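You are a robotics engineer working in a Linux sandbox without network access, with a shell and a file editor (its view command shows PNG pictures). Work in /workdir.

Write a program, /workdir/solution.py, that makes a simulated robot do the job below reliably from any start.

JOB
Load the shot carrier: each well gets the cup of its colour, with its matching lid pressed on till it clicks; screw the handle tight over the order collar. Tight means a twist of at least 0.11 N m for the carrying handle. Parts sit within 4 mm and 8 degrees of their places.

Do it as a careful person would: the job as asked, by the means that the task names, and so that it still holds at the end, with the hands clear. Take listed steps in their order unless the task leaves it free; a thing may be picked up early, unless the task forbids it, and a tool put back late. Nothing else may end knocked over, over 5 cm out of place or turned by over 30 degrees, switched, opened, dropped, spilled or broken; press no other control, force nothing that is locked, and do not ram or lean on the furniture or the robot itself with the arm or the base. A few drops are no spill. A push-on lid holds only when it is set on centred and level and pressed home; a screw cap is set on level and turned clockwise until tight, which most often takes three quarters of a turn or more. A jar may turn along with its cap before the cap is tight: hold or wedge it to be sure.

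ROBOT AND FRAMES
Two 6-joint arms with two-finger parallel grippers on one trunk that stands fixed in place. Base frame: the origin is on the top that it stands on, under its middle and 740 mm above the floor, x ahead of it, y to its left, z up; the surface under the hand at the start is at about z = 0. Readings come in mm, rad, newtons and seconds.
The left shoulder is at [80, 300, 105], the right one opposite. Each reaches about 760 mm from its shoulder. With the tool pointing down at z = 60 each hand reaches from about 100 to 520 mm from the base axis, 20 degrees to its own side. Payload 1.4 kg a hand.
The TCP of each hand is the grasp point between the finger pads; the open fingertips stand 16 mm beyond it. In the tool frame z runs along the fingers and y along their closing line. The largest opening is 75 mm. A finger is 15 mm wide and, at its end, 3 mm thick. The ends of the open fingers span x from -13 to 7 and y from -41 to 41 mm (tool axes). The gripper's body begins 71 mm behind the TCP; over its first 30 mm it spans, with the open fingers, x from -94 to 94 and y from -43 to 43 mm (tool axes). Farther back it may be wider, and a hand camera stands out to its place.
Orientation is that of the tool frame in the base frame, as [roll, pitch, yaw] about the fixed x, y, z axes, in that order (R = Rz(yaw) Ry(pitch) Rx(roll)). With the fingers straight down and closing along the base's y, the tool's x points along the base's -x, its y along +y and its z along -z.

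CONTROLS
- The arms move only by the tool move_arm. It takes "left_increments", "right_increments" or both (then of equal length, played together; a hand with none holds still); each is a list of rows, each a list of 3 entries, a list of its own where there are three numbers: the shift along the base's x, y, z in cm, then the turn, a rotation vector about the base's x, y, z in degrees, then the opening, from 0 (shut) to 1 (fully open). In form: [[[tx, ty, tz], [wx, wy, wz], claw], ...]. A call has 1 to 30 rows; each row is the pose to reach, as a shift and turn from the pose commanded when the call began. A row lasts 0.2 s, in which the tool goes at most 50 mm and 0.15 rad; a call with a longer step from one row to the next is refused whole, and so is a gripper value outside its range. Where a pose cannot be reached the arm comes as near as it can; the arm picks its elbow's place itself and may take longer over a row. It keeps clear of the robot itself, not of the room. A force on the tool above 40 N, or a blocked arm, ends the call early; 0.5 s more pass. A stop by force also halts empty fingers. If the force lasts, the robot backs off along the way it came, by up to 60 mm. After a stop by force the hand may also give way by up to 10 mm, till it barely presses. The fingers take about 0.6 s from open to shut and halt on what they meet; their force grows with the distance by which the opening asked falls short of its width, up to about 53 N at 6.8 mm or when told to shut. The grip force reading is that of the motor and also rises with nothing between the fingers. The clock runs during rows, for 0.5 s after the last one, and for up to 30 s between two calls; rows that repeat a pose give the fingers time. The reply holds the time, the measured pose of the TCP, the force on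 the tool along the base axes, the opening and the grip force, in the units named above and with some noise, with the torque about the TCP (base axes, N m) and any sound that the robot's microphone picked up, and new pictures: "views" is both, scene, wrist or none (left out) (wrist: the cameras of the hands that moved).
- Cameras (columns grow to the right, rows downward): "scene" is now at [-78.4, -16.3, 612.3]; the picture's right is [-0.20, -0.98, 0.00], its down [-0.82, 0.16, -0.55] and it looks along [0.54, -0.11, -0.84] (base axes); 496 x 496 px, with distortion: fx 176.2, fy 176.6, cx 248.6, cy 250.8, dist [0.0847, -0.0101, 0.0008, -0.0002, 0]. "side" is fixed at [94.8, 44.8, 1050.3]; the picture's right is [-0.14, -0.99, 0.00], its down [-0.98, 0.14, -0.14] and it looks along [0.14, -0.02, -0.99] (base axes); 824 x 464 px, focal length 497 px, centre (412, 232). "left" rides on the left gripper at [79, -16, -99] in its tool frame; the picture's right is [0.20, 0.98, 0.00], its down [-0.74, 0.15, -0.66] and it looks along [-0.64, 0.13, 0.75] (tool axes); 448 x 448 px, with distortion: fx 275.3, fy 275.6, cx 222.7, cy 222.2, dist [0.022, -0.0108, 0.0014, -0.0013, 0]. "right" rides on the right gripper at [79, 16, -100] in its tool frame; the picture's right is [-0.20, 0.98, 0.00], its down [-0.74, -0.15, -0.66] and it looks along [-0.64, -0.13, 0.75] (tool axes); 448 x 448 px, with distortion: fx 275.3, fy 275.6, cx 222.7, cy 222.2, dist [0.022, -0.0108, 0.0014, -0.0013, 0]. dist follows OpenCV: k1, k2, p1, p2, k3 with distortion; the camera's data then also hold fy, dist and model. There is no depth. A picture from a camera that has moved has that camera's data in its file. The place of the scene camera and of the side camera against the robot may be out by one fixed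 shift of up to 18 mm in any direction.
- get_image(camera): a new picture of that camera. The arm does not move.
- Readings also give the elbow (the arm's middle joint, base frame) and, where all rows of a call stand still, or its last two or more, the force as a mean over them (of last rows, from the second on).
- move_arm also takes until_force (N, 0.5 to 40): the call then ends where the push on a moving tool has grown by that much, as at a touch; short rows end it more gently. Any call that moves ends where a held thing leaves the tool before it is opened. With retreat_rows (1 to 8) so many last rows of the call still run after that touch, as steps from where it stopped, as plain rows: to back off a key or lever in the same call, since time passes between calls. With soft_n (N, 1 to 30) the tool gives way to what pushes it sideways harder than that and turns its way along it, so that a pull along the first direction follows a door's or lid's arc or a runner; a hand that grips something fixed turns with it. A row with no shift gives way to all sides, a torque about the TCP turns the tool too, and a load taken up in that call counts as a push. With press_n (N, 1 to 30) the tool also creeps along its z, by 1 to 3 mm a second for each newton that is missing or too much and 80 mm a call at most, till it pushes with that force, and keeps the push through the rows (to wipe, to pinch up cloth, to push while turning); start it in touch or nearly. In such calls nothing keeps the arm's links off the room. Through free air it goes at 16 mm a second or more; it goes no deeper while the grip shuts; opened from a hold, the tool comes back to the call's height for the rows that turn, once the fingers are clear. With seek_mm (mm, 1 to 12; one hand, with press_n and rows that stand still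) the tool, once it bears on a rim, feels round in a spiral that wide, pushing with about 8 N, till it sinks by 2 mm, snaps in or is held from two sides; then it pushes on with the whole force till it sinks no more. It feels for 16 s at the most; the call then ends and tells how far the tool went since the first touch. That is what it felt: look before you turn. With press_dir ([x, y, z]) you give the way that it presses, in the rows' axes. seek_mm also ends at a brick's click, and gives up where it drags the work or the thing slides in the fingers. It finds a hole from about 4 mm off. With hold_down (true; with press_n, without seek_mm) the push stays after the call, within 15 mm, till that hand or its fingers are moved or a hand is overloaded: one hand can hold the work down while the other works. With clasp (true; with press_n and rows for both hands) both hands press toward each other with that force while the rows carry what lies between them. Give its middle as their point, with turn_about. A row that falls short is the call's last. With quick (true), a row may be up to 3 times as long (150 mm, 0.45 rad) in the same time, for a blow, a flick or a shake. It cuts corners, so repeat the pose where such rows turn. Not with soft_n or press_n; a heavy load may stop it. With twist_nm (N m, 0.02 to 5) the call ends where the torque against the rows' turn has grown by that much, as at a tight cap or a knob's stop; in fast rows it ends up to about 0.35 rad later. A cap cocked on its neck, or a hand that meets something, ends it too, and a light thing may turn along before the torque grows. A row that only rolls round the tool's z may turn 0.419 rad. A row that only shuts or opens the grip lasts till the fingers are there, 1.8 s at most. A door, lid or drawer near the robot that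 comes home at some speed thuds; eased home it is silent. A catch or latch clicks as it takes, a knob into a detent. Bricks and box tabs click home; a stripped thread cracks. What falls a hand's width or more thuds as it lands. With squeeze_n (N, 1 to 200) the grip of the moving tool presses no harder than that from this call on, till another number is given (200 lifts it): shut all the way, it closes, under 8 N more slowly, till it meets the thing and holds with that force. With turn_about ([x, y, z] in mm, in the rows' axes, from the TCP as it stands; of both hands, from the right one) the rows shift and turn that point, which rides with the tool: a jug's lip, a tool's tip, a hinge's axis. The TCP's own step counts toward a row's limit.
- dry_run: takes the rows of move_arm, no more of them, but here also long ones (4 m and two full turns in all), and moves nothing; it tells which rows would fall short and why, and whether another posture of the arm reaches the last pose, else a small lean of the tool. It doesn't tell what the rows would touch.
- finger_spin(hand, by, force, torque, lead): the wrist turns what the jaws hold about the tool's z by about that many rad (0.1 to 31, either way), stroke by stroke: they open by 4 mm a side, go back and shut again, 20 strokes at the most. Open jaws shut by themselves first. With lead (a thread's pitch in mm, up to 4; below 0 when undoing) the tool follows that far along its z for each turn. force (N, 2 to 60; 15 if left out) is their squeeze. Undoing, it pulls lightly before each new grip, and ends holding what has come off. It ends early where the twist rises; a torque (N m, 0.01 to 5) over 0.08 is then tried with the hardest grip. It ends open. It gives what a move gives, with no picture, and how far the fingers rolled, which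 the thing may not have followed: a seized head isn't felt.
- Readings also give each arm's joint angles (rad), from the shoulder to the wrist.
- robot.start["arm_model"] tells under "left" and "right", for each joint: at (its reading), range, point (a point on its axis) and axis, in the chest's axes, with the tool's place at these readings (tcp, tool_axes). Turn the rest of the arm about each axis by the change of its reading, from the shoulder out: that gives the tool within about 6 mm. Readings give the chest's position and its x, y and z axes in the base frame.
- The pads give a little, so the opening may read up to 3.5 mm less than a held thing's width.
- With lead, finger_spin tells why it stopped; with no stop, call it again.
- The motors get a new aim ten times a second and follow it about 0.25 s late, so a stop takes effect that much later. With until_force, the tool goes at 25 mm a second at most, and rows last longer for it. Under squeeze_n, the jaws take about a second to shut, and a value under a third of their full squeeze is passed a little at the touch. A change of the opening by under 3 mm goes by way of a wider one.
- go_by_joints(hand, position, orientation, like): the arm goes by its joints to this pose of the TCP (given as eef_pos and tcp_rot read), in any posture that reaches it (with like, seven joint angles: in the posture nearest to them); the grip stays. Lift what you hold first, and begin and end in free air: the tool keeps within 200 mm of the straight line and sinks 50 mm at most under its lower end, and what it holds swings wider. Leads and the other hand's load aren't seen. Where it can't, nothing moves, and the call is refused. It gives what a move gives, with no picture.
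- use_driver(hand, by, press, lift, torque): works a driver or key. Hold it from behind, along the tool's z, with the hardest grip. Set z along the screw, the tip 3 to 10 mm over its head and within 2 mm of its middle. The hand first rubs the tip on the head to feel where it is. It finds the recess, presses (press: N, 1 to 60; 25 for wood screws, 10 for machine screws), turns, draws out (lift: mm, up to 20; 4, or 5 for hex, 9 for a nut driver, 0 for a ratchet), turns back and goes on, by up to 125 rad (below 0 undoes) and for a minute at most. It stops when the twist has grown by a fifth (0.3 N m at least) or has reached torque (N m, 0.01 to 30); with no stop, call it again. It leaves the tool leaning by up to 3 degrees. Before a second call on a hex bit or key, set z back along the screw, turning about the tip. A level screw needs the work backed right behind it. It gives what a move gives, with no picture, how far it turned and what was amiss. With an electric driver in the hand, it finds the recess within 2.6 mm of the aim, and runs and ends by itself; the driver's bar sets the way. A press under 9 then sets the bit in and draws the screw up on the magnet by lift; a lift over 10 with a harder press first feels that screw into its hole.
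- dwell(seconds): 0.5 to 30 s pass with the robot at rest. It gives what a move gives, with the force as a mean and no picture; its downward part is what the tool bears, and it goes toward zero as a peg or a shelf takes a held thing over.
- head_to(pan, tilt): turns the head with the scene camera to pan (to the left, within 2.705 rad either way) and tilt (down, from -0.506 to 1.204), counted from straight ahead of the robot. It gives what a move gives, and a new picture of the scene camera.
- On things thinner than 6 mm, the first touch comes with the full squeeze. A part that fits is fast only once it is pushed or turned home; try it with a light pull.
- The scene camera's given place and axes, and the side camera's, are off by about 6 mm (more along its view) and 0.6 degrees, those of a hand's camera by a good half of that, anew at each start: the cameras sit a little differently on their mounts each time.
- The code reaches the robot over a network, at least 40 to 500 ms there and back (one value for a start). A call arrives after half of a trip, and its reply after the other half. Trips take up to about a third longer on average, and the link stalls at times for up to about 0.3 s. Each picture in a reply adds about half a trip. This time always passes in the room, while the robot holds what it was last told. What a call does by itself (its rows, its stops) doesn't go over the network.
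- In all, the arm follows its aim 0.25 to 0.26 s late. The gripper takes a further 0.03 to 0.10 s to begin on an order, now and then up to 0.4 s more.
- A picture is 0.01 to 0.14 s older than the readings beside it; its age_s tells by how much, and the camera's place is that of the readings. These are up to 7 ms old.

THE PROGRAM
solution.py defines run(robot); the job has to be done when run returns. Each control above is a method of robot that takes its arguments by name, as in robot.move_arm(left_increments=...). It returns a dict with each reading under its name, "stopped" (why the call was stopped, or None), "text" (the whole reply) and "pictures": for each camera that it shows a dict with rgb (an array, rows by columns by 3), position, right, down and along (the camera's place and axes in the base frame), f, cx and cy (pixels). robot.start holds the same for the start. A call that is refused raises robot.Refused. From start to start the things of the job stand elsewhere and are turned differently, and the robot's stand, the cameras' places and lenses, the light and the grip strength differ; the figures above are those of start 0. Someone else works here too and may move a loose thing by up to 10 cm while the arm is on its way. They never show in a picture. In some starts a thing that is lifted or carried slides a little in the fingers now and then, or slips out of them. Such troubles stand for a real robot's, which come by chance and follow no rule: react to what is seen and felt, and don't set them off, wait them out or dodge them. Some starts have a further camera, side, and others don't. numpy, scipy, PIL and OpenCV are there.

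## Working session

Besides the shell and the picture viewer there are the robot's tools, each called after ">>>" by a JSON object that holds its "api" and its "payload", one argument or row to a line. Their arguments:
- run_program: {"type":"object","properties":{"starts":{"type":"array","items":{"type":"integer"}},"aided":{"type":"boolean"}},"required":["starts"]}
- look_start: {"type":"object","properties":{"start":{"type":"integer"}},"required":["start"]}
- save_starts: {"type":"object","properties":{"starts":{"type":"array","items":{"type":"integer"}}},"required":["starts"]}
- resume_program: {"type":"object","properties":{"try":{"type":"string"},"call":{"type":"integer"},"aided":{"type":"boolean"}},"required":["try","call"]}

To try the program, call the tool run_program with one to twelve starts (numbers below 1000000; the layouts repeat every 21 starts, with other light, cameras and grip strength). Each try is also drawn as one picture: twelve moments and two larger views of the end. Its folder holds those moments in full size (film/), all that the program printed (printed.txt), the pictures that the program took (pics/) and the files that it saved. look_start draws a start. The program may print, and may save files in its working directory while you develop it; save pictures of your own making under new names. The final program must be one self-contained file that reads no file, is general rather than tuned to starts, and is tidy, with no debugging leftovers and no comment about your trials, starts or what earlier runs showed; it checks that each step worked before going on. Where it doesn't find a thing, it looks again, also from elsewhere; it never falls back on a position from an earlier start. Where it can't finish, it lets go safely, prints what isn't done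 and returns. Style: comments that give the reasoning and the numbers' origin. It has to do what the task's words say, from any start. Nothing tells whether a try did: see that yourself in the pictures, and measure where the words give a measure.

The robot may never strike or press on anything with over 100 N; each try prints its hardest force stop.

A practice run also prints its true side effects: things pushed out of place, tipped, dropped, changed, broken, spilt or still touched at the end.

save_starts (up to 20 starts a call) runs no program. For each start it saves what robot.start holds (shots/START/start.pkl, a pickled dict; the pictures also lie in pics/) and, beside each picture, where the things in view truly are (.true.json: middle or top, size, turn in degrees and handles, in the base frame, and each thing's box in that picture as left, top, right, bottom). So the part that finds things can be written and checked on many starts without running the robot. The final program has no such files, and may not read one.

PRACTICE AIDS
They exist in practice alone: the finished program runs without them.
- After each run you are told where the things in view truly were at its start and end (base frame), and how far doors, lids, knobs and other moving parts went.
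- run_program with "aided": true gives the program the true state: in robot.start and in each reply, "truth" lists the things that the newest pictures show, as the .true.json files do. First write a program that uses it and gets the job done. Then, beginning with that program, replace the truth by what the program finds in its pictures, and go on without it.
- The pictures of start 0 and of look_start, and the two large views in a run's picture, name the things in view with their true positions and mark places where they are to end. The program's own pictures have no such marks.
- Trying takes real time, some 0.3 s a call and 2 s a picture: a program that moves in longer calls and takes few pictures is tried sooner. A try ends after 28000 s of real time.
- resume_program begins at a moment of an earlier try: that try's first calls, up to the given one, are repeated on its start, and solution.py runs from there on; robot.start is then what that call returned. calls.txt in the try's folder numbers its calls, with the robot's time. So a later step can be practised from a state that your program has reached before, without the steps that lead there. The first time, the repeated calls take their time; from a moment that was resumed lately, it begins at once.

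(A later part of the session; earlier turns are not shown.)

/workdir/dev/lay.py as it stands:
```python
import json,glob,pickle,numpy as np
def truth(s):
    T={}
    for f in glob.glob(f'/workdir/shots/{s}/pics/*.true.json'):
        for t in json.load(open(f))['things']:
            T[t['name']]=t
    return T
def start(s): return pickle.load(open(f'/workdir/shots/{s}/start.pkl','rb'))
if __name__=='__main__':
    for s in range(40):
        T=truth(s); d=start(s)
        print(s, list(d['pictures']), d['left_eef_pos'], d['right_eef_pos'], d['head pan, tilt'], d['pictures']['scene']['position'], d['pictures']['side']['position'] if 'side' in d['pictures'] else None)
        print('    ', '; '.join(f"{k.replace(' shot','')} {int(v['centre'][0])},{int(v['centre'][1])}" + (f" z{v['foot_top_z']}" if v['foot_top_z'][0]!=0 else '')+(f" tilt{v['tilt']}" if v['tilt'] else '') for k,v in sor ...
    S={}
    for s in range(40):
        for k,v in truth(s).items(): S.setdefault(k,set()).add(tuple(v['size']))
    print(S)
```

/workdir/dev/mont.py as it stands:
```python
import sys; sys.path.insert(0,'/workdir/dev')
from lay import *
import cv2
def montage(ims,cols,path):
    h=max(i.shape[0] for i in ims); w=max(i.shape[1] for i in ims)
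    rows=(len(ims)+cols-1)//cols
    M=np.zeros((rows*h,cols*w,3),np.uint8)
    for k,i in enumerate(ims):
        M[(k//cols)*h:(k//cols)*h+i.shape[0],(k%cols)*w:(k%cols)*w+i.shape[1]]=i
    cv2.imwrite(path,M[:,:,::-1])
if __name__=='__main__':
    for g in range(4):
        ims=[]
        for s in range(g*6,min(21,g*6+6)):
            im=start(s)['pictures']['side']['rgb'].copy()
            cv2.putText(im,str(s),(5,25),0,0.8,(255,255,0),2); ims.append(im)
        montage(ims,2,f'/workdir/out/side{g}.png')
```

```bash
cd /workdir && cat src/a_head.py src/b_kin.py src/c_parts.py
```

```text
"""Load the shot carrier in the leaflet's order: collar, cups, lids, handle.

Lengths are mm, angles rad, forces N.  The working frame has the table top at z = 0.

The arms' readings are some degrees off and their joints stick, while the collar and the
handle leave about 1 mm of play on the stud.  So each arm first calibrates itself on the
carrier, every pick and every placing is aimed with the hand's own camera, and every fine
move ends in a small dying shake that frees the joints from their friction.
"""
import itertools
from collections import namedtuple

import cv2
import numpy as np
from scipy.spatial.transform import Rotation

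DEG = np.pi / 180
UP = np.array([0.0, 0.0, 1.0])


class Failed(Exception):
    """A step did not work; the message says what was seen or felt."""


# ---------------------------------------------------------------------------- geometry

def rot(vector):
    return Rotation.from_rotvec(vector).as_matrix()


def rotvec(matrix):
    return Rotation.from_matrix(matrix).as_rotvec()


def rot_x(a):
    c, s = np.cos(a), np.sin(a)
    return np.array([[1, 0, 0], [0, c, -s], [0, s, c]])


def rot_y(a):
    c, s = np.cos(a), np.sin(a)
    return np.array([[c, 0, s], [0, 1, 0], [-s, 0, c]])


def rot_z(a):
    c, s = np.cos(a), np.sin(a)
    return np.array([[c, -s, 0], [s, c, 0], [0, 0, 1]])


def norm(v):
    return np.linalg.norm(v, axis=-1)


def unit(v):
    return v / (norm(v)[..., None] + 1e-12)


def wrap(angle):
    return (angle + np.pi) % (2 * np.pi) - np.pi


def heading(angle):
    return np.array([np.cos(angle), np.sin(angle), 0.0])


def turn_between(a, b):
    """The shortest rotation that takes the unit vector a to b."""
    return rot(unit(np.cross(a, b)) * np.arccos(np.clip(a @ b, -1, 1)))


def circle(radius, z, count, first=0.0, last=360.0):
    """Points on a level arc; its ends are given in degrees."""
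    a = (first + (last - first) * (np.arange(count) + 0.5) / count) * DEG
    return np.c_[radius * np.cos(a), radius * np.sin(a), np.full(count, float(z))]


class Pose:
    """A rigid transform: position p and rotation R."""

    def __init__(self, p=(0, 0, 0), R=np.eye(3)):
        self.p, self.R = np.array(p, float), R

    def __mul__(self, other):
        return Pose(self.p + self.R @ other.p, self.R @ other.R)

    def __call__(self, points):
        return np.asarray(points, float) @ self.R.T + self.p

    def inverse(self):
        return Pose(-self.R.T @ self.p, self.R.T)

    def shifted(self, shift):
        return Pose(self.p + shift, self.R)

    def raised(self, height):
        return self.shifted(height * UP)

    def toward(self, other, share):
        return Pose(self.p + share * (other.p - self.p), rot(share * rotvec(other.R @ self.R.T)) @ self.R)

    def lean(self):
        """Angle between its z axis and the vertical."""
        return np.arccos(np.clip(self.R[2, 2], -1, 1))


def tool_axes(yaw, tilt):
    """Jaws level, the camera looking toward yaw, the fingers pointing forward of straight down by tilt."""
    return rot_z(yaw) @ rot_y(np.pi - tilt)


def yaw_and_tilt(R):
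    yaw = np.arctan2(-R[0, 1], R[1, 1])
    return yaw, np.arctan2(R[:, 2] @ heading(yaw), -R[2, 2])


# ---------------------------------------------------------------------------- kinematics

# Link lengths and joint ranges are those of robot.start["arm_model"], without its dummy joint.
SIDE = {"left": 1.0, "right": -1.0}
SHOULDER_OUT, UPPER_ARM, FOREARM, FOREARM_BEND, WRIST = 20.0, 264.0, 252.2, 0.2401, 74.0
WRIST_TO_TCP = np.array([44.0, 0.0, 166.3])
JOINT_LOW = np.array([-2.583, -1.536, 0.035, -1.536, 0.035, -2.059])
JOINT_HIGH = np.array([3.019, 2.059, 3.054, 1.536, 3.107, 2.059])


def arm_base(hand):
    """Where the arm's first axis passes shoulder height."""
    return np.array([60.0, 300.0 * SIDE[hand], 105.0])


def chain(hand, q):
    """The tool's pose and the points shoulder, elbow, first and second wrist joint."""
    side = SIDE[hand]
    R = rot_z(-side * q[0])
    points = [arm_base(hand) + R[:, 0] * SHOULDER_OUT]
    for length, pitch in ((UPPER_ARM, q[1]), (FOREARM, q[1] + q[2] - FOREARM_BEND), (WRIST, q[1] + q[2] + q[3])):
        points.append(points[-1] + length * (np.sin(pitch) * R[:, 0] + np.cos(pitch) * UP))
    R = R @ rot_y(q[1] + q[2] + q[3]) @ rot_x(side * (np.pi / 2 - q[4])) @ rot_z(-side * q[5])
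    return Pose(points[-1] + R @ WRIST_TO_TCP, R), np.array(points)


def forward(hand, q):
    return chain(hand, q)[0]


def inverse(hand, pose):
    """Elbow-up joint angles for a tool pose, whatever their ranges; None beyond the arm's length."""
    side = SIDE[hand]
    wrist = pose(-WRIST_TO_TCP) - arm_base(hand)
    bearing = np.arctan2(wrist[1], wrist[0])
    M = rot_z(-bearing) @ pose.R
    pitch = np.arctan2(M[0, 2], M[2, 2]) % (2 * np.pi)
    out = np.hypot(wrist[0], wrist[1]) - SHOULDER_OUT - WRIST * np.sin(pitch)
    up = wrist[2] - WRIST * np.cos(pitch)
    cos_elbow = (out ** 2 + up ** 2 - UPPER_ARM ** 2 - FOREARM ** 2) / (2 * UPPER_ARM * FOREARM)
    if abs(cos_elbow) > 1:
        return None
    elbow = np.arccos(cos_elbow)
    shoulder = np.arctan2(out, up) - np.arctan2(FOREARM * np.sin(elbow), UPPER_ARM + FOREARM * cos_elbow)
    elbow += FOREARM_BEND
    return np.array([-side * bearing, shoulder, elbow, pitch - shoulder - elbow,
                     np.pi / 2 + side * np.arcsin(np.clip(M[1, 2], -1, 1)), -side * np.arctan2(M[1, 0], M[1, 1])])


def joint_margin(q):
    return -1.0 if q is None else min((q - JOINT_LOW).min(), (JOINT_HIGH - q).min())


# ---------------------------------------------------------------------------- the parts

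# Every part is a stack of upright cylinders about its foot.  The sizes were measured by fitting
# these outlines to pictures from many sides.  `stuff` names the look of the surface: edges of
# "shiny" stuff have no fixed colour, "plain" stuff only hides what lies behind it, and beside
# "murky" stuff no edge is trusted at all.
Solid = namedtuple("Solid", "stuff radius bottom top bore x y", defaults=(0.0, 0.0, 0.0))

COLOURS = ("red", "green", "yellow", "blue")
DECK, WELL_TOP, STUD_TOP, WELL_CIRCLE = 16.0, 32.0, 49.0, 50.0
CUP_HEIGHT, DRINK_LEVEL, LID_HEIGHT, COLLAR_HEIGHT, HANDLE_HEIGHT = 52.0, 42.0, 11.0, 20.0, 104.0


def part_solids(kind, colour=None):
    if kind == "cup":
        return [Solid(colour, 22.4, DRINK_LEVEL - 0.05, DRINK_LEVEL), Solid("plain", 21.0, 0, DRINK_LEVEL - 0.05),
                Solid("shiny", 25.0, 50.3, 51.7, 23.2)]
    if kind == "lid":
        return [Solid(colour, 28.0, 0, LID_HEIGHT)]
    if kind == "collar":
        return [Solid("white", 13.5, COLLAR_HEIGHT - 0.05, COLLAR_HEIGHT, 5.0),
                Solid("plain", 13.5, 0, COLLAR_HEIGHT - 0.05, 5.0)]
    if kind == "handle":
        return [Solid("black", 15.6, 88.0, HANDLE_HEIGHT), Solid("shiny", 6.0, 16.0, 88.0), Solid("shiny", 11.0, 0, 16.0)]
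    return [Solid("white", 28.0, 0, 5.0), Solid("murky", 4.0, 5.0, 20.0)]


def carrier_solids(wells):
    """The empty carrier; wells maps each colour to its well's middle in the carrier's frame."""
    solids = [Solid("black", 78.9, 0, DECK - 2), Solid("black", 77.0, DECK - 2, DECK), Solid("murky", 4.5, DECK, STUD_TOP)]
    for colour, (x, y, _) in wells.items():
        solids += [Solid(colour, 26.25, DECK, WELL_TOP - 2, 21.75, x, y),
                   Solid(colour, 26.25, WELL_TOP - 2, WELL_TOP, 22.9, x, y)]
    return solids


def moved_solids(solids, shift):
    return [s._replace(x=s.x + shift[0], y=s.y + shift[1], bottom=s.bottom + shift[2], top=s.top + shift[2])
            for s in solids]
```

```bash
cd /workdir && cat src/d_vision.py && cat dev/lib.py dev/util.py dev/rec.py
```

```text
# ---------------------------------------------------------------------------- pictures

TABLE_RGB = np.float32([180, 145, 115])  # every picture is balanced so that the table has this colour


def ramp(value, low, high):
    return np.clip((value - low) / (high - low), 0, 1)


def likeness(rgb, stuff):
    """How much balanced colours look like a stuff, from 0 to 1."""
    r, g, b = (rgb[..., k] + 8 for k in range(3))
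    warm, mellow = np.log(r / g), np.log(g / b)  # both about 0.22 on the table, 0.3 in its shadows
    if stuff == "red":
        return ramp(warm - 0.5 * np.abs(mellow), 0.25, 0.6)
    if stuff == "green":
        return ramp(-warm, 0.0, 0.4) * ramp(mellow, -0.05, 0.15)
    if stuff == "yellow":
        return ramp(mellow - warm, 0.12, 0.55) * ramp(warm, -0.2, -0.05)
    if stuff == "blue":
        return ramp(-mellow, 0.12, 0.45)
    if stuff == "white":
        return ramp(warm + mellow, 0.36, 0.18) * ramp(b, 100, 150)
    # Black plastic turns grey under a lamp, but never as warm as the table's shadows.
    return ramp(np.maximum(r, g) + 130 * np.clip(np.abs(warm + mellow), 0, 0.4), 170, 110)


def sample(image, pixels):
    pixels = np.asarray(pixels, np.float32)
    return cv2.remap(image, pixels[..., 0], pixels[..., 1], cv2.INTER_LINEAR, borderMode=cv2.BORDER_REPLICATE)


class View:
    """A colour-balanced picture, its camera, and a mask of what the robot hides in it."""

    def __init__(self, picture):
        rgb = np.asarray(picture["rgb"], np.float32)
        r, g, b = (rgb[::3, ::3, k] + 1 for k in range(3))
        table = (r / g > 1.08) & (r / g < 1.45) & (b / g > 0.68) & (b / g < 0.92) & (r / b > 1.24) & (g > 60)
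        if table.sum() > 500:
            rgb = rgb * TABLE_RGB / np.percentile(rgb[::3, ::3][table], 65, axis=0).astype(np.float32)
        self.rgb = rgb
        axes = np.column_stack([picture["right"], picture["down"], picture["along"]])
        self.pose = Pose(picture["position"], Rotation.from_matrix(axes).as_matrix())
        self.focal = np.array([picture["f"], picture.get("fy", picture["f"])])
        self.middle = np.array([picture["cx"], picture["cy"]]) - 0.5
        self.lens = np.array(picture.get("dist", np.zeros(5)), float)
        self.hidden = np.ones(rgb.shape[:2], np.float32)
        self.hidden[3:-3, 3:-3] = 0
        self.maps = {}

    def like(self, stuff):
        if stuff not in self.maps:
            self.maps[stuff] = likeness(self.rgb, stuff).astype(np.float32)
        return self.maps[stuff]

    def distort(self, x, y):
        k1, k2, p1, p2, k3 = self.lens
        r = x * x + y * y
        gain = 1 + r * (k1 + r * (k2 + r * k3))
        return x * gain + 2 * p1 * x * y + p2 * (r + 2 * x * x), y * gain + p1 * (r + 2 * y * y) + 2 * p2 * x * y

    def project(self, points):
        local = (np.asarray(points, float) - self.pose.p) @ self.pose.R
        # Clipped outside the picture, where the lens polynomial would fold back into it.
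        flat = np.clip(local[..., :2] / np.maximum(local[..., 2:], 1e-3), -1.7, 1.7)
        return np.stack(self.distort(flat[..., 0], flat[..., 1]), -1) * self.focal + self.middle

    def rays(self, pixels):
        seen = (np.asarray(pixels, float) - self.middle) / self.focal
        flat = seen.copy()
        for _ in range(6):
            flat += seen - np.stack(self.distort(flat[..., 0], flat[..., 1]), -1)
        return unit(np.concatenate([flat, np.ones_like(flat[..., :1])], -1)) @ self.pose.R.T

    def on_level(self, pixels, z):
        rays = self.rays(pixels)
        return self.pose.p + rays * ((z - self.pose.p[2]) / np.minimum(rays[..., 2], -1e-3))[..., None]


# ---------------------------------------------------------------------------- outline fitting

Fit = namedtuple("Fit", "pose share count")  # share and count of the outline's points that lie on an edge


def first_hit(solids, eye, rays):
    """For each ray the stuff that it meets first ("" for none)."""
    nearest, stuff = np.full(len(rays), np.inf), np.full(len(rays), "", "U8")
    flat = np.maximum(rays[:, 0] ** 2 + rays[:, 1] ** 2, 1e-12)
    rise = np.where(np.abs(rays[:, 2]) < 1e-9, 1e-9, rays[:, 2])
    for s in solids:
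        offset = eye[:2] - [s.x, s.y]
        closest = -(rays[:, :2] @ offset) / flat
        miss = offset @ offset / flat - closest ** 2
        outer, inner = (np.sqrt(np.maximum(r * r / flat - miss, 0)) for r in (s.radius, s.bore))
        ends = np.sort([(s.bottom - eye[2]) / rise, (s.top - eye[2]) / rise], axis=0)
        enter, leave = np.maximum(ends[0], closest - outer), np.minimum(ends[1], closest + outer)
        enter = np.where(np.abs(enter - closest) < inner, closest + inner, enter)
        hit = (enter < leave) & (enter > 0) & (enter < nearest)
        nearest[hit], stuff[hit] = enter[hit], s.stuff
    return stuff


def outline(view, solids, pose):
    """The visible borders between stuffs: model points, their pixels, outward normals and stuffs."""
    eye = pose.inverse()(view.pose.p)
    points, tangents, stuffs = [], [], []
    for s in solids:
        if s.stuff in ("plain", "murky"):
            continue
        lines = [circle(r, z, int(20 + 1.6 * r)) for r in (s.radius, s.bore) if r
                 for z in ([s.top, s.bottom] if s.top - s.bottom > 0.1 else [s.top])]
        along = [unit(np.cross(UP, line)) for line in lines]
        dx, dy = eye[:2] - [s.x, s.y]
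        if np.hypot(dx, dy) > s.radius:
            heights = np.arange(s.bottom + 2, s.top - 1, 2.5)[:, None]
            for side in (-1, 1):
                angle = np.arctan2(dy, dx) + side * np.arccos(s.radius / np.hypot(dx, dy))
                lines.append(s.radius * heading(angle) + heights * UP)
                along.append(np.ones_like(heights) * UP)
        points.append(np.vstack(lines) + [s.x, s.y, 0])
        tangents += along
        stuffs += [s.stuff] * len(points[-1])
    points, stuffs = np.vstack(points), np.array(stuffs)
    pixels = view.project(pose(points))
    normals = unit((view.project(pose(points + 0.2 * np.vstack(tangents))) - pixels)[:, ::-1] * [-1, 1])
    far_a, a, b, far_b = (first_hit(solids, eye, view.rays(pixels + step * normals) @ pose.R)
                          for step in (-2.2, -0.4, 0.4, 2.2))
    keep = (a != b) & (a == far_a) & (b == far_b) & ((a == stuffs) | (b == stuffs)) & (a != "murky") & (b != "murky")
    keep &= sample(view.hidden, pixels[None])[0] < 0.01
    normals[b == stuffs] *= -1
    return points[keep], pixels[keep], normals[keep], stuffs[keep]


def find_edges(view, pixels, normals, stuffs, reach):
    """Search up to `reach` pixels along each normal for the place where its stuff ends."""
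    def across(centres, steps):
        return sample(view.rgb, centres[:, None] + steps[:, None] * normals[:, None])

    steps = np.arange(-reach - 1.5, reach + 1.6, 0.5)
    colours = across(pixels, steps)
    inner = (colours[:, :-6] + colours[:, 1:-5]) / 2
    outer = (colours[:, 6:] + colours[:, 5:-1]) / 2
    contrast = np.log((inner + 15) / (outer + 15))
    drop = np.minimum(norm(contrast) + 3 * norm(contrast - contrast.mean(-1, keepdims=True)), 2.5)
    for stuff in set(stuffs) - {"shiny"}:
        rows = stuffs == stuff
        fall = likeness(inner[rows], stuff) - likeness(outer[rows], stuff)
        if stuff in ("white", "black"):
            fall += contrast[rows][..., 2] if stuff == "white" else -contrast[rows][..., 0]
        drop[rows] *= ramp(fall, 0, 0.4)
    steps = steps[3:-3]
    best = (drop * (1 - 0.5 * (steps / reach) ** 2)).argmax(1)
    edges = pixels + steps[best, None] * normals
    # The edge lies where the colour is half way; in linear light, or bright things would look too large.
    for _ in range(2):
        light = across(edges, np.arange(-2.5, 2.6, 0.5)) ** 2
        light -= 0.6 * light.mean(-1, keepdims=True)
        inner, outer = light[:, :2].mean(1, keepdims=True), light[:, -2:].mean(1, keepdims=True)
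        inside = ((light[:, 2:-2] - outer) * (inner - outer)).sum(-1) / (((inner - outer) ** 2).sum(-1) + 1)
        edges += np.clip((inside.sum(1) - 3.5) / 2, -0.7, 0.7)[:, None] * normals
    return edges, drop[np.arange(len(best)), best] > 0.2


def fit_outline(view, solids, guess, shift_sd, turn_sd, reaches=(7, 4, 2.5, 2), pivot=(0, 0, 0), start=None):
    """Move a model from `start` until its outline lies on the picture's edges.

    shift_sd and turn_sd tell how far it may be from `guess`, along and about the frame's axes.
    """
    prior = 1 / np.r_[np.ones(3) * shift_sd, np.ones(3) * turn_sd].clip(1e-6) ** 2
    centre = guess(pivot)

    def posed(x):
        turn = rot(x[3:])
        return Pose(centre + x[:3] + turn @ (guess.p - centre), turn @ guess.R)

    x = np.zeros(6) if start is None else np.r_[start(pivot) - centre, rotvec(start.R @ guess.R.T)]
    for reach in reaches:
        points, pixels, normals, stuffs = outline(view, solids, posed(x))
        if len(points) < 10:
            return Fit(guess, 0.0, 0)
        edges, found = find_edges(view, pixels, normals, stuffs, reach)

        def misses(x):
            return ((view.project(posed(x)(points)) - edges) * normals).sum(1)

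        slopes = np.array([(misses(x + 1e-4 * e) - misses(x)) / 1e-4 for e in np.eye(6)]).T
        for scale in (0.6, 0.35, 0.22, 0.22):
            weights = found / (1 + (misses(x) / (scale * reach)) ** 2)
            # Neighbouring edges err together: they count as 30 independent ones, good to 0.3 pixels.
            weighted = slopes.T * weights * min(1, 30 / len(points)) / 0.3 ** 2
            x -= np.linalg.solve(weighted @ slopes + np.diag(prior), weighted @ misses(x) + prior * x)
    matched = found & (np.abs(misses(x)) < 1)
    return Fit(posed(x), matched.mean(), int(matched.sum()))


import glob
_src=''.join(open(f).read() for f in sorted(glob.glob('/workdir/src/*.py')))
exec(compile(_src,'src','exec'))
import sys; sys.path.insert(0,'/workdir/dev')
from util import load,pics,lab,crop,montage,truth,start,rundir
import pickle
def overlay(view,solids,pose,half=None,out=400,text='',edges=True):
    pts,px,n,st=outline(view,solids,pose)
    if len(px)==0: return lab(np.zeros((out,out,3),np.uint8),text)
    c=(px.max(0)+px.min(0))/2; half=half or max(20,(px.max(0)-px.min(0)).max()/2+10)
    im=crop(view.rgb.clip(0,255).astype(np.uint8),c[0],c[1],half,out)
    e,f=find_edges(view,px,n,st,2)
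    for P,col in (((e[f],(255,0,255)),) if edges else ())+((px,(0,255,255)),):
        for x,y in (P-c+half)*out/(2*half): cv2.circle(im,(int(round(x)),int(round(y))),1,col,-1)
    return lab(im[::-1,::-1].copy(),text)
def kindof(name):
    w=name.split()
    return (w[2],w[0]) if len(w)==3 else (w[-1],None)
import sys; sys.path.insert(0,'/workdir/dev')
import pickle,glob,cv2,numpy as np
from mont import montage
from lay import truth,start
np.set_printoptions(precision=2,suppress=True,linewidth=200)
def rundir(n):
    a=str(n).split(":"); return sorted(glob.glob(f"/workdir/runs/{int(a[0]):03d}_"+(f"start{a[1]}" if len(a)>1 else "*")))[0]
def load(n):
    out=[]
    with open(rundir(n)+'/log.pkl','rb') as f:
        while True:
            try: out.append(pickle.load(f))
            except EOFError: break
    return out
def pics(n,cams=('left','right')):
    return [(i,c,p,e[2]) for i,e in enumerate(load(n)) for c,p in (e[2].get('pictures') or {}).items() if c in cams]
def lab(im,t):
    im=im.copy(); cv2.putText(im,str(t),(4,18),0,0.55,(255,255,0),2); return im
def crop(im,cx,cy,half,out=448,flip=False):
    M=np.array([[2*half/out,0,cx-half],[0,2*half/out,cy-half]],float)
    o=cv2.warpAffine(im,M,(out,out),flags=cv2.INTER_CUBIC|cv2.WARP_INVERSE_MAP)
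    return o[::-1,::-1].copy() if flip else o
import pickle, time as _time
class Rec:
    """records every call (development only)"""
    def __init__(s,robot):
        s._r=robot; s.start=robot.start; s.Refused=robot.Refused; s.n=0
        s._f=open('log.pkl','wb'); s._put(('start',{},robot.start,None)); s.tag=None
    def _put(s,x): pickle.dump(x,s._f); s._f.flush()
    def __getattr__(s,name):
        fn=getattr(s._r,name)
        def call(**kw):
            r=fn(**kw); s.n+=1; s._put((name,kw,r,s.tag)); return r
        return call
_out=open('out.txt','w')
def print(*a,**k):
    _out.write(' '.join(str(x) for x in a)+'\n'); _out.flush()
```

```bash
cd /workdir && cat dev/t11.py dev/t9.py dev/t5.py dev/t4.py dev/kin.py dev/arm0.py dev/x4.py dev/lay.py
```

```text
from util import *
from vis0 import *
from kin import *
from scipy.optimize import least_squares
def apex(rgb,guess):
    x0,y0=(guess-[22,22]).astype(int); g=cv2.resize(rgb[y0:y0+56,x0:x0+44,0].astype(np.float32),None,fx=4,fy=4,interpolation=cv2.INTER_CUBIC)
    lo,hi=np.percentile(g[-40:],10),np.median(g[:120]); n,L=cv2.connectedComponents((g<(lo+hi)/2).astype(np.uint8))
    k=np.bincount(np.r_[0,L[-1][L[-1]>0]]).argmax(); ys,xs=np.nonzero(L==k); top=ys<ys.min()+10
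    return np.array([x0+(xs[top].mean()+.5)/4-.5,y0+(ys[top].mean()+.5)/4-.5])
for h in SIDE:
    A=[]
    for s in range(40):
        d=start(s); v=View(d['pictures'][h]); tp,tR=pose(d,h); w=d[h+'_grip_width']/2
        c=tR.T@(v.c-tp); R=tR.T@v.R
        u=np.array([apex(v.rgb,v.project(tp+tR@[2,sg*(w+2),16])) for sg in (-1,1)])
        r=least_squares(lambda x:(v.px((np.array([[x[0],x[1]+sg*(w+2),x[2]] for sg in (-1,1)])-c)@R)-u).ravel(),[2,0,16])
        A.append(np.r_[r.x,c,r.x-c,np.abs(r.fun).max(),w])
    A=np.array(A); A=A[A[:,9]<1.5]; print(h,len(A),np.median(A,0),'\n',A.std(0))
for s in (3,6,20,24):
  for h in SIDE:
    P=[(View(e[2]['pictures'][h]),e[2]) for e in load(f'5:{s}') if e[3]=='finger' and h in e[2]['pictures']]
    U=[];W=[]
    for v,r in P:
        tp,tR=pose(r,h); w=r[h+'_grip_width']/2
        if w>12: U.append([apex(v.rgb,v.project(tp+tR@[2,sg*(w+2),16])) for sg in (-1,1)]); W.append(w)
    c=tR.T@(v.c-tp); R=tR.T@v.R
    r=least_squares(lambda x:(v.px((np.array([[[x[0],x[1]+sg*(w+x[3]),x[2]] for sg in (-1,1)] for w in W])-c)@rot([x[4]/57.3,0,x[5]/57.3])@R)-U).ravel(),[2,0,16,2,0,0],loss='cauchy')
    print(s,h,r.x,np.abs(r.fun).max(),W)
from t4 import *
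import kin
data=pickle.load(open('../out/cal2.pkl','rb'))
def grav(h,q):
    def U(q):
        p,R,sh,el,w4,w5=fk(h,q,True)
        return 9.81e-3*(1.2*(sh[2]+el[2])/2+0.9*(el[2]+w4[2])/2+0.45*(w4[2]+w5[2])/2+0.35*w5[2]+0.8*(w5+R@[10,0,80])[2])
    return np.array([-(U(q+1e-4*np.eye(6)[k])-U(q))/1e-4 for k in range(6)])
G=dict(off=[3]*6,cam=[3]*3+[.5]*3,car=[.3]*3,flex=[1]*6,play=[1]*6,dir=[1]*6,base=[1,1],gain=[2]*6,link=[3,3,3],cart=[2,2,2],shift=[4,4,4])
for key,D in list(data.items()):
    s,h=key; T=truth(s)['shot carrier']; c=np.r_[T['centre'][:2],0]; yaw=np.radians(T['yaw'])
    D=[d for d in D if np.median(np.abs(d['res']))<0.4 and len(d['res'])>200]
    for d in D:
        d['q']=ik(h,*d['tp']); d['g']=grav(h,d['q']); tp,tR=d['tp']; d['mount']=(tR.T@(d['v'].c-tp),tR.T@d['v'].R); d['dir']=np.tanh((d['q']-ik(h,*d['prev']))/0.02)
    qm=np.mean([d['q'] for d in D],0)
    def resid(x,raw=False):
        out=[]; kin.L_UP,kin.L_FORE,kin.L_W=np.array([264,252.2,74])+x['link']; B=rot(np.r_[x['base'][:2],0]/57.3); C=rot(x['cam'][3:]/57.3); CC=rot(x['cart']/57.3)
        for d in D:
            p,R=fk(h,d['q']+(x['off']+x['flex']*d['g']+x['play']*np.tanh(d['g']/0.05)+x['dir']*d['dir']+x['gain']*(d['q']-qm))/57.3)
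            b=np.array([60,300*SIDE[h],0]); p,R=b+B@(p-b)+x['shift'],CC@B@R
            cp=p+R@(d['mount'][0]+x['cam'][:3]); cR=R@C@d['mount'][1]; M=cR.T@Rz(yaw+x['car'][2]/57.3)@d['R'].T
            r=np.r_[cR.T@(c+np.r_[x['car'][:2],0]-cp)-d['p'],M[2,1],M[0,2],M[1,0]]
            out.append(r*[1,1,1,57.3,57.3,57.3] if raw else np.r_[r[:2]/0.4,r[2]/0.5,r[3:]*57.3/0.2])
        kin.L_UP,kin.L_FORE,kin.L_W=264,252.2,74
        return np.array(out)
    for ex in ([],['cart'],['shift'],['base','shift'],['gain'],['cart','shift']):
        use=['off','cam','car','dir','flex','play']+ex
        def un(y):
            o={k:np.zeros(len(v)) for k,v in G.items()}; i=0
            for k in use: o[k]=y[i:i+len(G[k])]*G[k]; i+=len(G[k])
            return o
        y=np.zeros(sum(len(G[k]) for k in use)); f=lambda y:np.r_[resid(un(y)).ravel(),y]
        for it in range(3):
            r0=f(y); J=np.array([(f(y+1e-4*e)-r0)/1e-4 for e in np.eye(len(y))]).T; y=y-np.linalg.lstsq(J,r0,rcond=None)[0]
        x=un(y)
        print(key,ex,'%.0f'%((f(y)**2).sum()/2),np.sqrt((resid(x,1)**2).mean(0)))
    print('    ',' '.join(f"{k}{x[k]}" for k in use if k not in('car','dir')))
from t4 import *
data=pickle.load(open('../out/cal.pkl','rb'))
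def grav(h,q):
    # gravity lever arms (mm) for the joints, rough masses
    def U(q):
        p,R,sh,el,w4,w5=fk(h,q,True)
        return 9.81e-3*(1.2*(sh[2]+el[2])/2+0.9*(el[2]+w4[2])/2+0.45*(w4[2]+w5[2])/2+0.35*w5[2]+0.8*(w5+R@[10,0,80])[2])
    return np.array([-(U(q+1e-4*np.eye(6)[k])-U(q))/1e-4 for k in range(6)])
for key,D in data.items():
    s,h=key; T=truth(s)['shot carrier']; c=np.r_[T['centre'][:2],0]; yaw=np.radians(T['yaw'])
    D=[d for d in D if np.median(np.abs(d['res']))<0.35 and len(d['res'])>200]
    for d in D:
        d['q']=ik(h,*d['tp']); d['g']=grav(h,d['q']); tp,tR=d['tp']; d['mount']=(tR.T@(d['v'].c-tp),tR.T@d['v'].R); d['dir']=np.tanh((d['q']-ik(h,*d['prev']))/0.02)
        d['X']=points_of(carrier([15.7,2,50.1,26.4,21.6,31.3]),d['I'])
        f=lambda x:((d['v'].px(d['X']@(rot(x[3:])@d['R']).T+d['p']+x[:3])-d['e'])*d['n']).sum(1)
        J=np.array([(f(1e-5*np.eye(6)[k])-f(np.zeros(6)))/1e-5 for k in range(6)]).T; d['W']=np.linalg.cholesky(J.T@J/len(J)).T
    if s==3: print(np.mean([d['mount'][0] for d in D],0),np.round(np.mean([d['mount'][1] for d in D],0),4).tolist())
    def resid(x,raw=False):
        out=[]
        for d in D:
            p,R=fk(h,d['q']+x[:6]/57.3+x[12:18]*d['g']/57.3+x[18:24]*np.tanh(d['g']/0.05)/57.3+x[27:33]*d['dir']/57.3)
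            b=np.array([60,300*SIDE[h],0]); B=rot(np.r_[x[33:35],0]/57.3); p,R=b+B@(p-b)+[0,0,x[35]],B@R
            cp=p+R@(d['mount'][0]+x[6:9]); cR=R@rot(x[9:12]/57.3)@d['mount'][1]
            r=np.r_[cR.T@(c+np.r_[x[24:26],0]-cp)-d['p'],rotvec(cR.T@Rz(yaw+x[26]/57.3)@d['R'].T)]
            out.append(r*[1,1,1,57.3,57.3,57.3] if raw else np.r_[r[:2]/0.5,r[2]/0.7,r[3:]*57.3/0.25])
        return np.array(out)
    for name,sig in (('off',[3]*6+[3]*3+[.5]*3+[1e-3]*12+[.3]*3+[1e-3]*9),('flex',[3]*6+[3]*3+[.5]*3+[1]*6+[1e-3]*6+[.3]*3+[1e-3]*9),('play',[3]*6+[3]*3+[.5]*3+[1]*12+[.3]*3+[1e-3]*9),('dir',[3]*6+[3]*3+[.5]*3+[1]*12+[.3]*3+[1]*6+[1,1,3])):
        sig=np.array(sig); r=least_squares(lambda x:np.r_[resid(x*sig).ravel(),x],np.zeros(36),loss='soft_l1',f_scale=2,max_nfev=15); x=r.x*sig
        print(key,len(D),name,'rms',np.sqrt((resid(x,1)**2).mean(0)))
        if name=='play': print('   off',x[:6],'cam',x[6:12],'\n   flex',x[12:18],'play',x[18:24])
        if name=='dir': print('   dir',x[27:33],x[33:])
from util import *
from vis0 import *
import vis0
from kin import *
from scipy.optimize import least_squares
def carrier(g):
    hd,ch,Rw,ro,ri,ht=g
    S=[(0,0,0,hd-ch,79,0,'dark'),(0,0,hd-ch,hd,79-ch,0,'dark'),(0,0,hd,49,4,0,'steel')]
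    for m,a in (('yellow',90),('red',210),('green',330)):
        S.append((Rw*np.cos(np.radians(a)),Rw*np.sin(np.radians(a)),hd,ht,ro,ri,m))
    return S
def fit(v,S,p,R,mask,reaches=(20,12,8,5,3,2)):
    for reach in reaches:
        I,e,n=edges(v,S,p,R,reach,mask); X=points_of(S,I)
        f=lambda x:((v.px(X@(rot(x[3:]/50)@R).T+p+x[:3])-e)*n).sum(1)
        x=least_squares(lambda x:np.r_[f(x),x*0.05*reach],np.zeros(6),loss='soft_l1' if reach>4 else 'cauchy',f_scale=reach/5).x
        res=f(x); p,R=p+x[:3],rot(x[3:]/50)@R
    return p,R,I,e,n,res
def coarse(v,S,p,R):
    sc=0; g=np.stack(np.meshgrid(np.arange(-50,51,2.),np.arange(-50,51,2.)),-1).reshape(-1,1,2); a=np.linspace(0,6.28,24)
    for x,y,z0,z1,r,ri,m in S[3:]:
        F=cv2.GaussianBlur(feature(v.rgb,m).astype(np.float32),(0,0),1.5)
        for rr,z,w in ((24,z1-3,1),(10,z1-6,-0.7),(34,z1-6,-0.3)):
            u=v.px(np.c_[x+rr*np.cos(a),y+rr*np.sin(a),0*a+z]@R.T+p); sc=sc+w*sample(F,u[None]+g).mean(1)
    d=g[sc.argmax(),0]; u=v.px(p); a,b=v.dirs(u),v.dirs(u+d); D=rot(np.cross(a,b)); return D@p,D@R
if __name__=='__main__':
    g=np.array([15.7,2,50.1,26.4,21.6,31.3]); data={}
    for s in (3,6,20,24):
        T=truth(s)['shot carrier']; c=np.r_[T['centre'][:2],0]; Rt=Rz(np.radians(T['yaw'])); prev={}
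        for i,e in enumerate(load(f'5:{s}')):
            if isinstance(e[3],tuple):
                for h,pic in e[2]['pictures'].items():
                    v=View(pic); p,R=coarse(v,carrier(g),v.R.T@(c-v.c),v.R.T@Rt)
                    p,R,I,ed,n,res=fit(v,carrier(g),p,R,hand_mask(h),(6,4,3,2,2))
                    v.rgb=None
                    data.setdefault((s,h),[]).append(dict(i=i,p=p,R=R,I=I,e=ed,n=n,res=res,v=v,tp=pose(e[2],h),cmd=e[3],prev=pose(prev,h)))
            prev=e[2]
        for h in SIDE: print(s,h,[f"{len(d['res'])}/{np.median(np.abs(d['res'])):.2f}" for d in data[s,h]][:12])
    pickle.dump(data,open('../out/cal.pkl','wb'))
import numpy as np
from scipy.spatial.transform import Rotation as Rot
SIDE={'left':1.0,'right':-1.0}
L_UP,L_FORE,FORE_OFF,L_W,L_T,T_OFF=264.0,252.2,0.2401,74.0,166.3,44.0
QLO=np.array([-2.583,-1.536,0.035,-1.536,0.035,-2.059]); QHI=np.array([3.019,2.059,3.054,1.536,3.107,2.059])
def Rx(a): c,s=np.cos(a),np.sin(a); return np.array([[1,0,0],[0,c,-s],[0,s,c]])
def Ry(a): c,s=np.cos(a),np.sin(a); return np.array([[c,0,s],[0,1,0],[-s,0,c]])
def Rz(a): c,s=np.cos(a),np.sin(a); return np.array([[c,-s,0],[s,c,0],[0,0,1]])
def fk(hand,q,full=False):
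    s=SIDE[hand]
    R=Rz(-s*q[0]); sh=np.array([60,300*s,105.0])+R@[20,0,0]
    el=sh+R@Ry(q[1])@[0,0,L_UP]
    w4=el+R@Ry(q[1]+q[2]-FORE_OFF)@[0,0,L_FORE]
    R=R@Ry(q[1]+q[2]+q[3]); w5=w4+R@[0,0,L_W]
    R=R@Rx(-s*(q[4]-np.pi/2))@Rz(-s*q[5])
    p=w5+R@[T_OFF,0,L_T]
    return (p,R,sh,el,w4,w5) if full else (p,R)
def ik(hand,p,R):
    s=SIDE[hand]
    w5=p-R@[T_OFF,0,L_T]-[60,300*s,105.0]
    az=np.arctan2(w5[1],w5[0]); M=Rz(-az)@R
    phi=np.arctan2(M[0,2],M[2,2])%(2*np.pi); b=-np.arcsin(np.clip(M[1,2],-1,1)); c=np.arctan2(M[1,0],M[1,1])
    r=np.hypot(w5[0],w5[1])-20-L_W*np.sin(phi); h=w5[2]-L_W*np.cos(phi)
    d=(r*r+h*h-L_UP**2-L_FORE**2)/(2*L_UP*L_FORE)
    if abs(d)>1: return None
    e=np.arccos(d); q1=np.arctan2(r,h)-np.arctan2(L_FORE*np.sin(e),L_UP+L_FORE*d)
    return np.array([-s*az,q1,e+FORE_OFF,phi-q1-e-FORE_OFF,np.pi/2-s*b,-s*c])
def margin(q): return -1 if q is None else min((q-QLO).min(),(QHI-q).min())
def q6(r,hand): return np.delete(np.array(r[hand+'_joint angles']),2)
def pose(r,hand): return np.array(r[hand+'_eef_pos']),Rot.from_euler('xyz',r[hand+'_tcp_rot']).as_matrix()
def tool(yaw,tilt):
    """yaw: direction in which the camera looks; tilt: fingers lean forward by this"""
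    return Rz(yaw)@Ry(np.pi-tilt)
def jac(hand,q):
    p,R=fk(hand,q); J=np.zeros((6,6))
    for k in range(6):
        p2,R2=fk(hand,q+1e-5*np.eye(6)[k]); J[:,k]=np.r_[p2-p,Rot.from_matrix(R2@R.T).as_rotvec()]/1e-5
    return J
np.set_printoptions(precision=2,suppress=True,linewidth=200)
class Arm:
    def __init__(s,robot,hand):
        s.robot,s.hand=robot,hand; s.r=robot.start; s.p,s.R=pose(s.r,hand); s.claw=1.0
    def meas(s): return pose(s.r,s.hand)
    def joints(s,p,R):
        s.r=s.robot.go_by_joints(hand=s.hand,position=list(map(float,p)),orientation=Rot.from_matrix(R).as_euler('xyz').tolist()); s.p,s.R=np.array(p,float),R; return s.r
    def go(s,p=None,R=None,claw=None,step=30,hold=0,**kw):
        p=s.p if p is None else np.array(p,float); R=s.R if R is None else R
        if claw is not None: s.claw=claw
        d=p-s.p; w=Rot.from_matrix(R@s.R.T).as_rotvec()
        n=int(max(1,np.ceil(np.linalg.norm(d)/step),np.ceil(np.linalg.norm(w)/0.12)))
        rows=[[(d*k/n/10).tolist(),np.degrees(w*k/n).tolist(),s.claw] for k in list(range(1,n+1))+[n]*hold]
        s.r=s.robot.move_arm(**{s.hand+'_increments':rows},**kw); s.p,s.R=p,R
        if s.r['stopped']: s.p,s.R=s.meas()
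        return s.r
    def rep(s,tag=''):
        p,R=s.meas(); q=ik(s.hand,s.p,s.R)
        print(tag,s.hand,'t',s.r['t'],'cmd',s.p,'err',p-s.p,np.degrees(Rot.from_matrix(R@s.R.T).as_rotvec()),'dq(mrad)',1000*(ik(s.hand,p,R)-q) if q is not None else None,'F',s.r[s.hand+'_force'],s.r[s.hand+'_grip_width'],s.r['stopped'])
def qrows(a,qs,**kw):
    rows=[]
    for q in qs:
        p,R=fk(a.hand,q); rows.append([((p-a.p)/10).tolist(),np.degrees(Rot.from_matrix(R@a.R.T).as_rotvec()).tolist(),a.claw])
    a.r=a.robot.move_arm(**{a.hand+'_increments':rows},**kw); a.p,a.R=p,R
def run(robot):
    robot=Rec(robot); rng=np.random.default_rng(1)
    a=Arm(robot,'right'); h='right'
    a.joints([380,-100,130],tool(0.5,0.35))
    for name,amp,n in (('none',0,1),('a12n10',12,10),('a20n10',20,10),('a20n20',20,20),('a30n20',30,20),('a6n10',6,10),('a3n10',3,10)):
        E=[];Q=[]
        for k in range(8):
            a.go(np.array([380,-100,130])+rng.uniform(-5,5,3)); q=ik(h,a.p,a.R)
            qrows(a,[q+amp/1000*np.array([.5,.6,-1,1.5,1,1])*(-1)**i*(1-i/n) for i in range(n+1)])
            E.append(a.meas()[0]-a.p); Q.append(1000*(ik(h,*a.meas())-q))
        print(name,np.mean(E,0),np.std(E,0),np.mean(Q,0),np.std(Q,0))
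    q=ik(h,a.p,a.R)
    for j in range(6):
        o=[]
        for d in (2,4,6,8,10,12,14,12,10,8,6,4,2,0,-2,-4,-6,0):
            qrows(a,[q+d/1000*np.eye(6)[j]]); o.append(1000*(ik(h,*a.meas())-q)[j])
        print(j,np.round(o,1))
import json,glob,pickle,numpy as np
def truth(s):
    T={}
    for f in glob.glob(f'/workdir/shots/{s}/pics/*.true.json'):
        for t in json.load(open(f))['things']:
            T[t['name']]=t
    return T
def start(s): return pickle.load(open(f'/workdir/shots/{s}/start.pkl','rb'))
if __name__=='__main__':
    for s in range(40):
        T=truth(s); d=start(s)
        print(s, list(d['pictures']), d['left_eef_pos'], d['right_eef_pos'], d['head pan, tilt'], d['pictures']['scene']['position'], d['pictures']['side']['position'] if 'side' in d['pictures'] else None)
        print('    ', '; '.join(f"{k.replace(' shot','')} {int(v['centre'][0])},{int(v['centre'][1])}" + (f" z{v['foot_top_z']}" if v['foot_top_z'][0]!=0 else '')+(f" tilt{v['tilt']}" if v['tilt'] else '') for k,v in sorted(T.items())))
    S={}
    for s in range(40):
        for k,v in truth(s).items(): S.setdefault(k,set()).add(tuple(v['size']))
    print(S)
```

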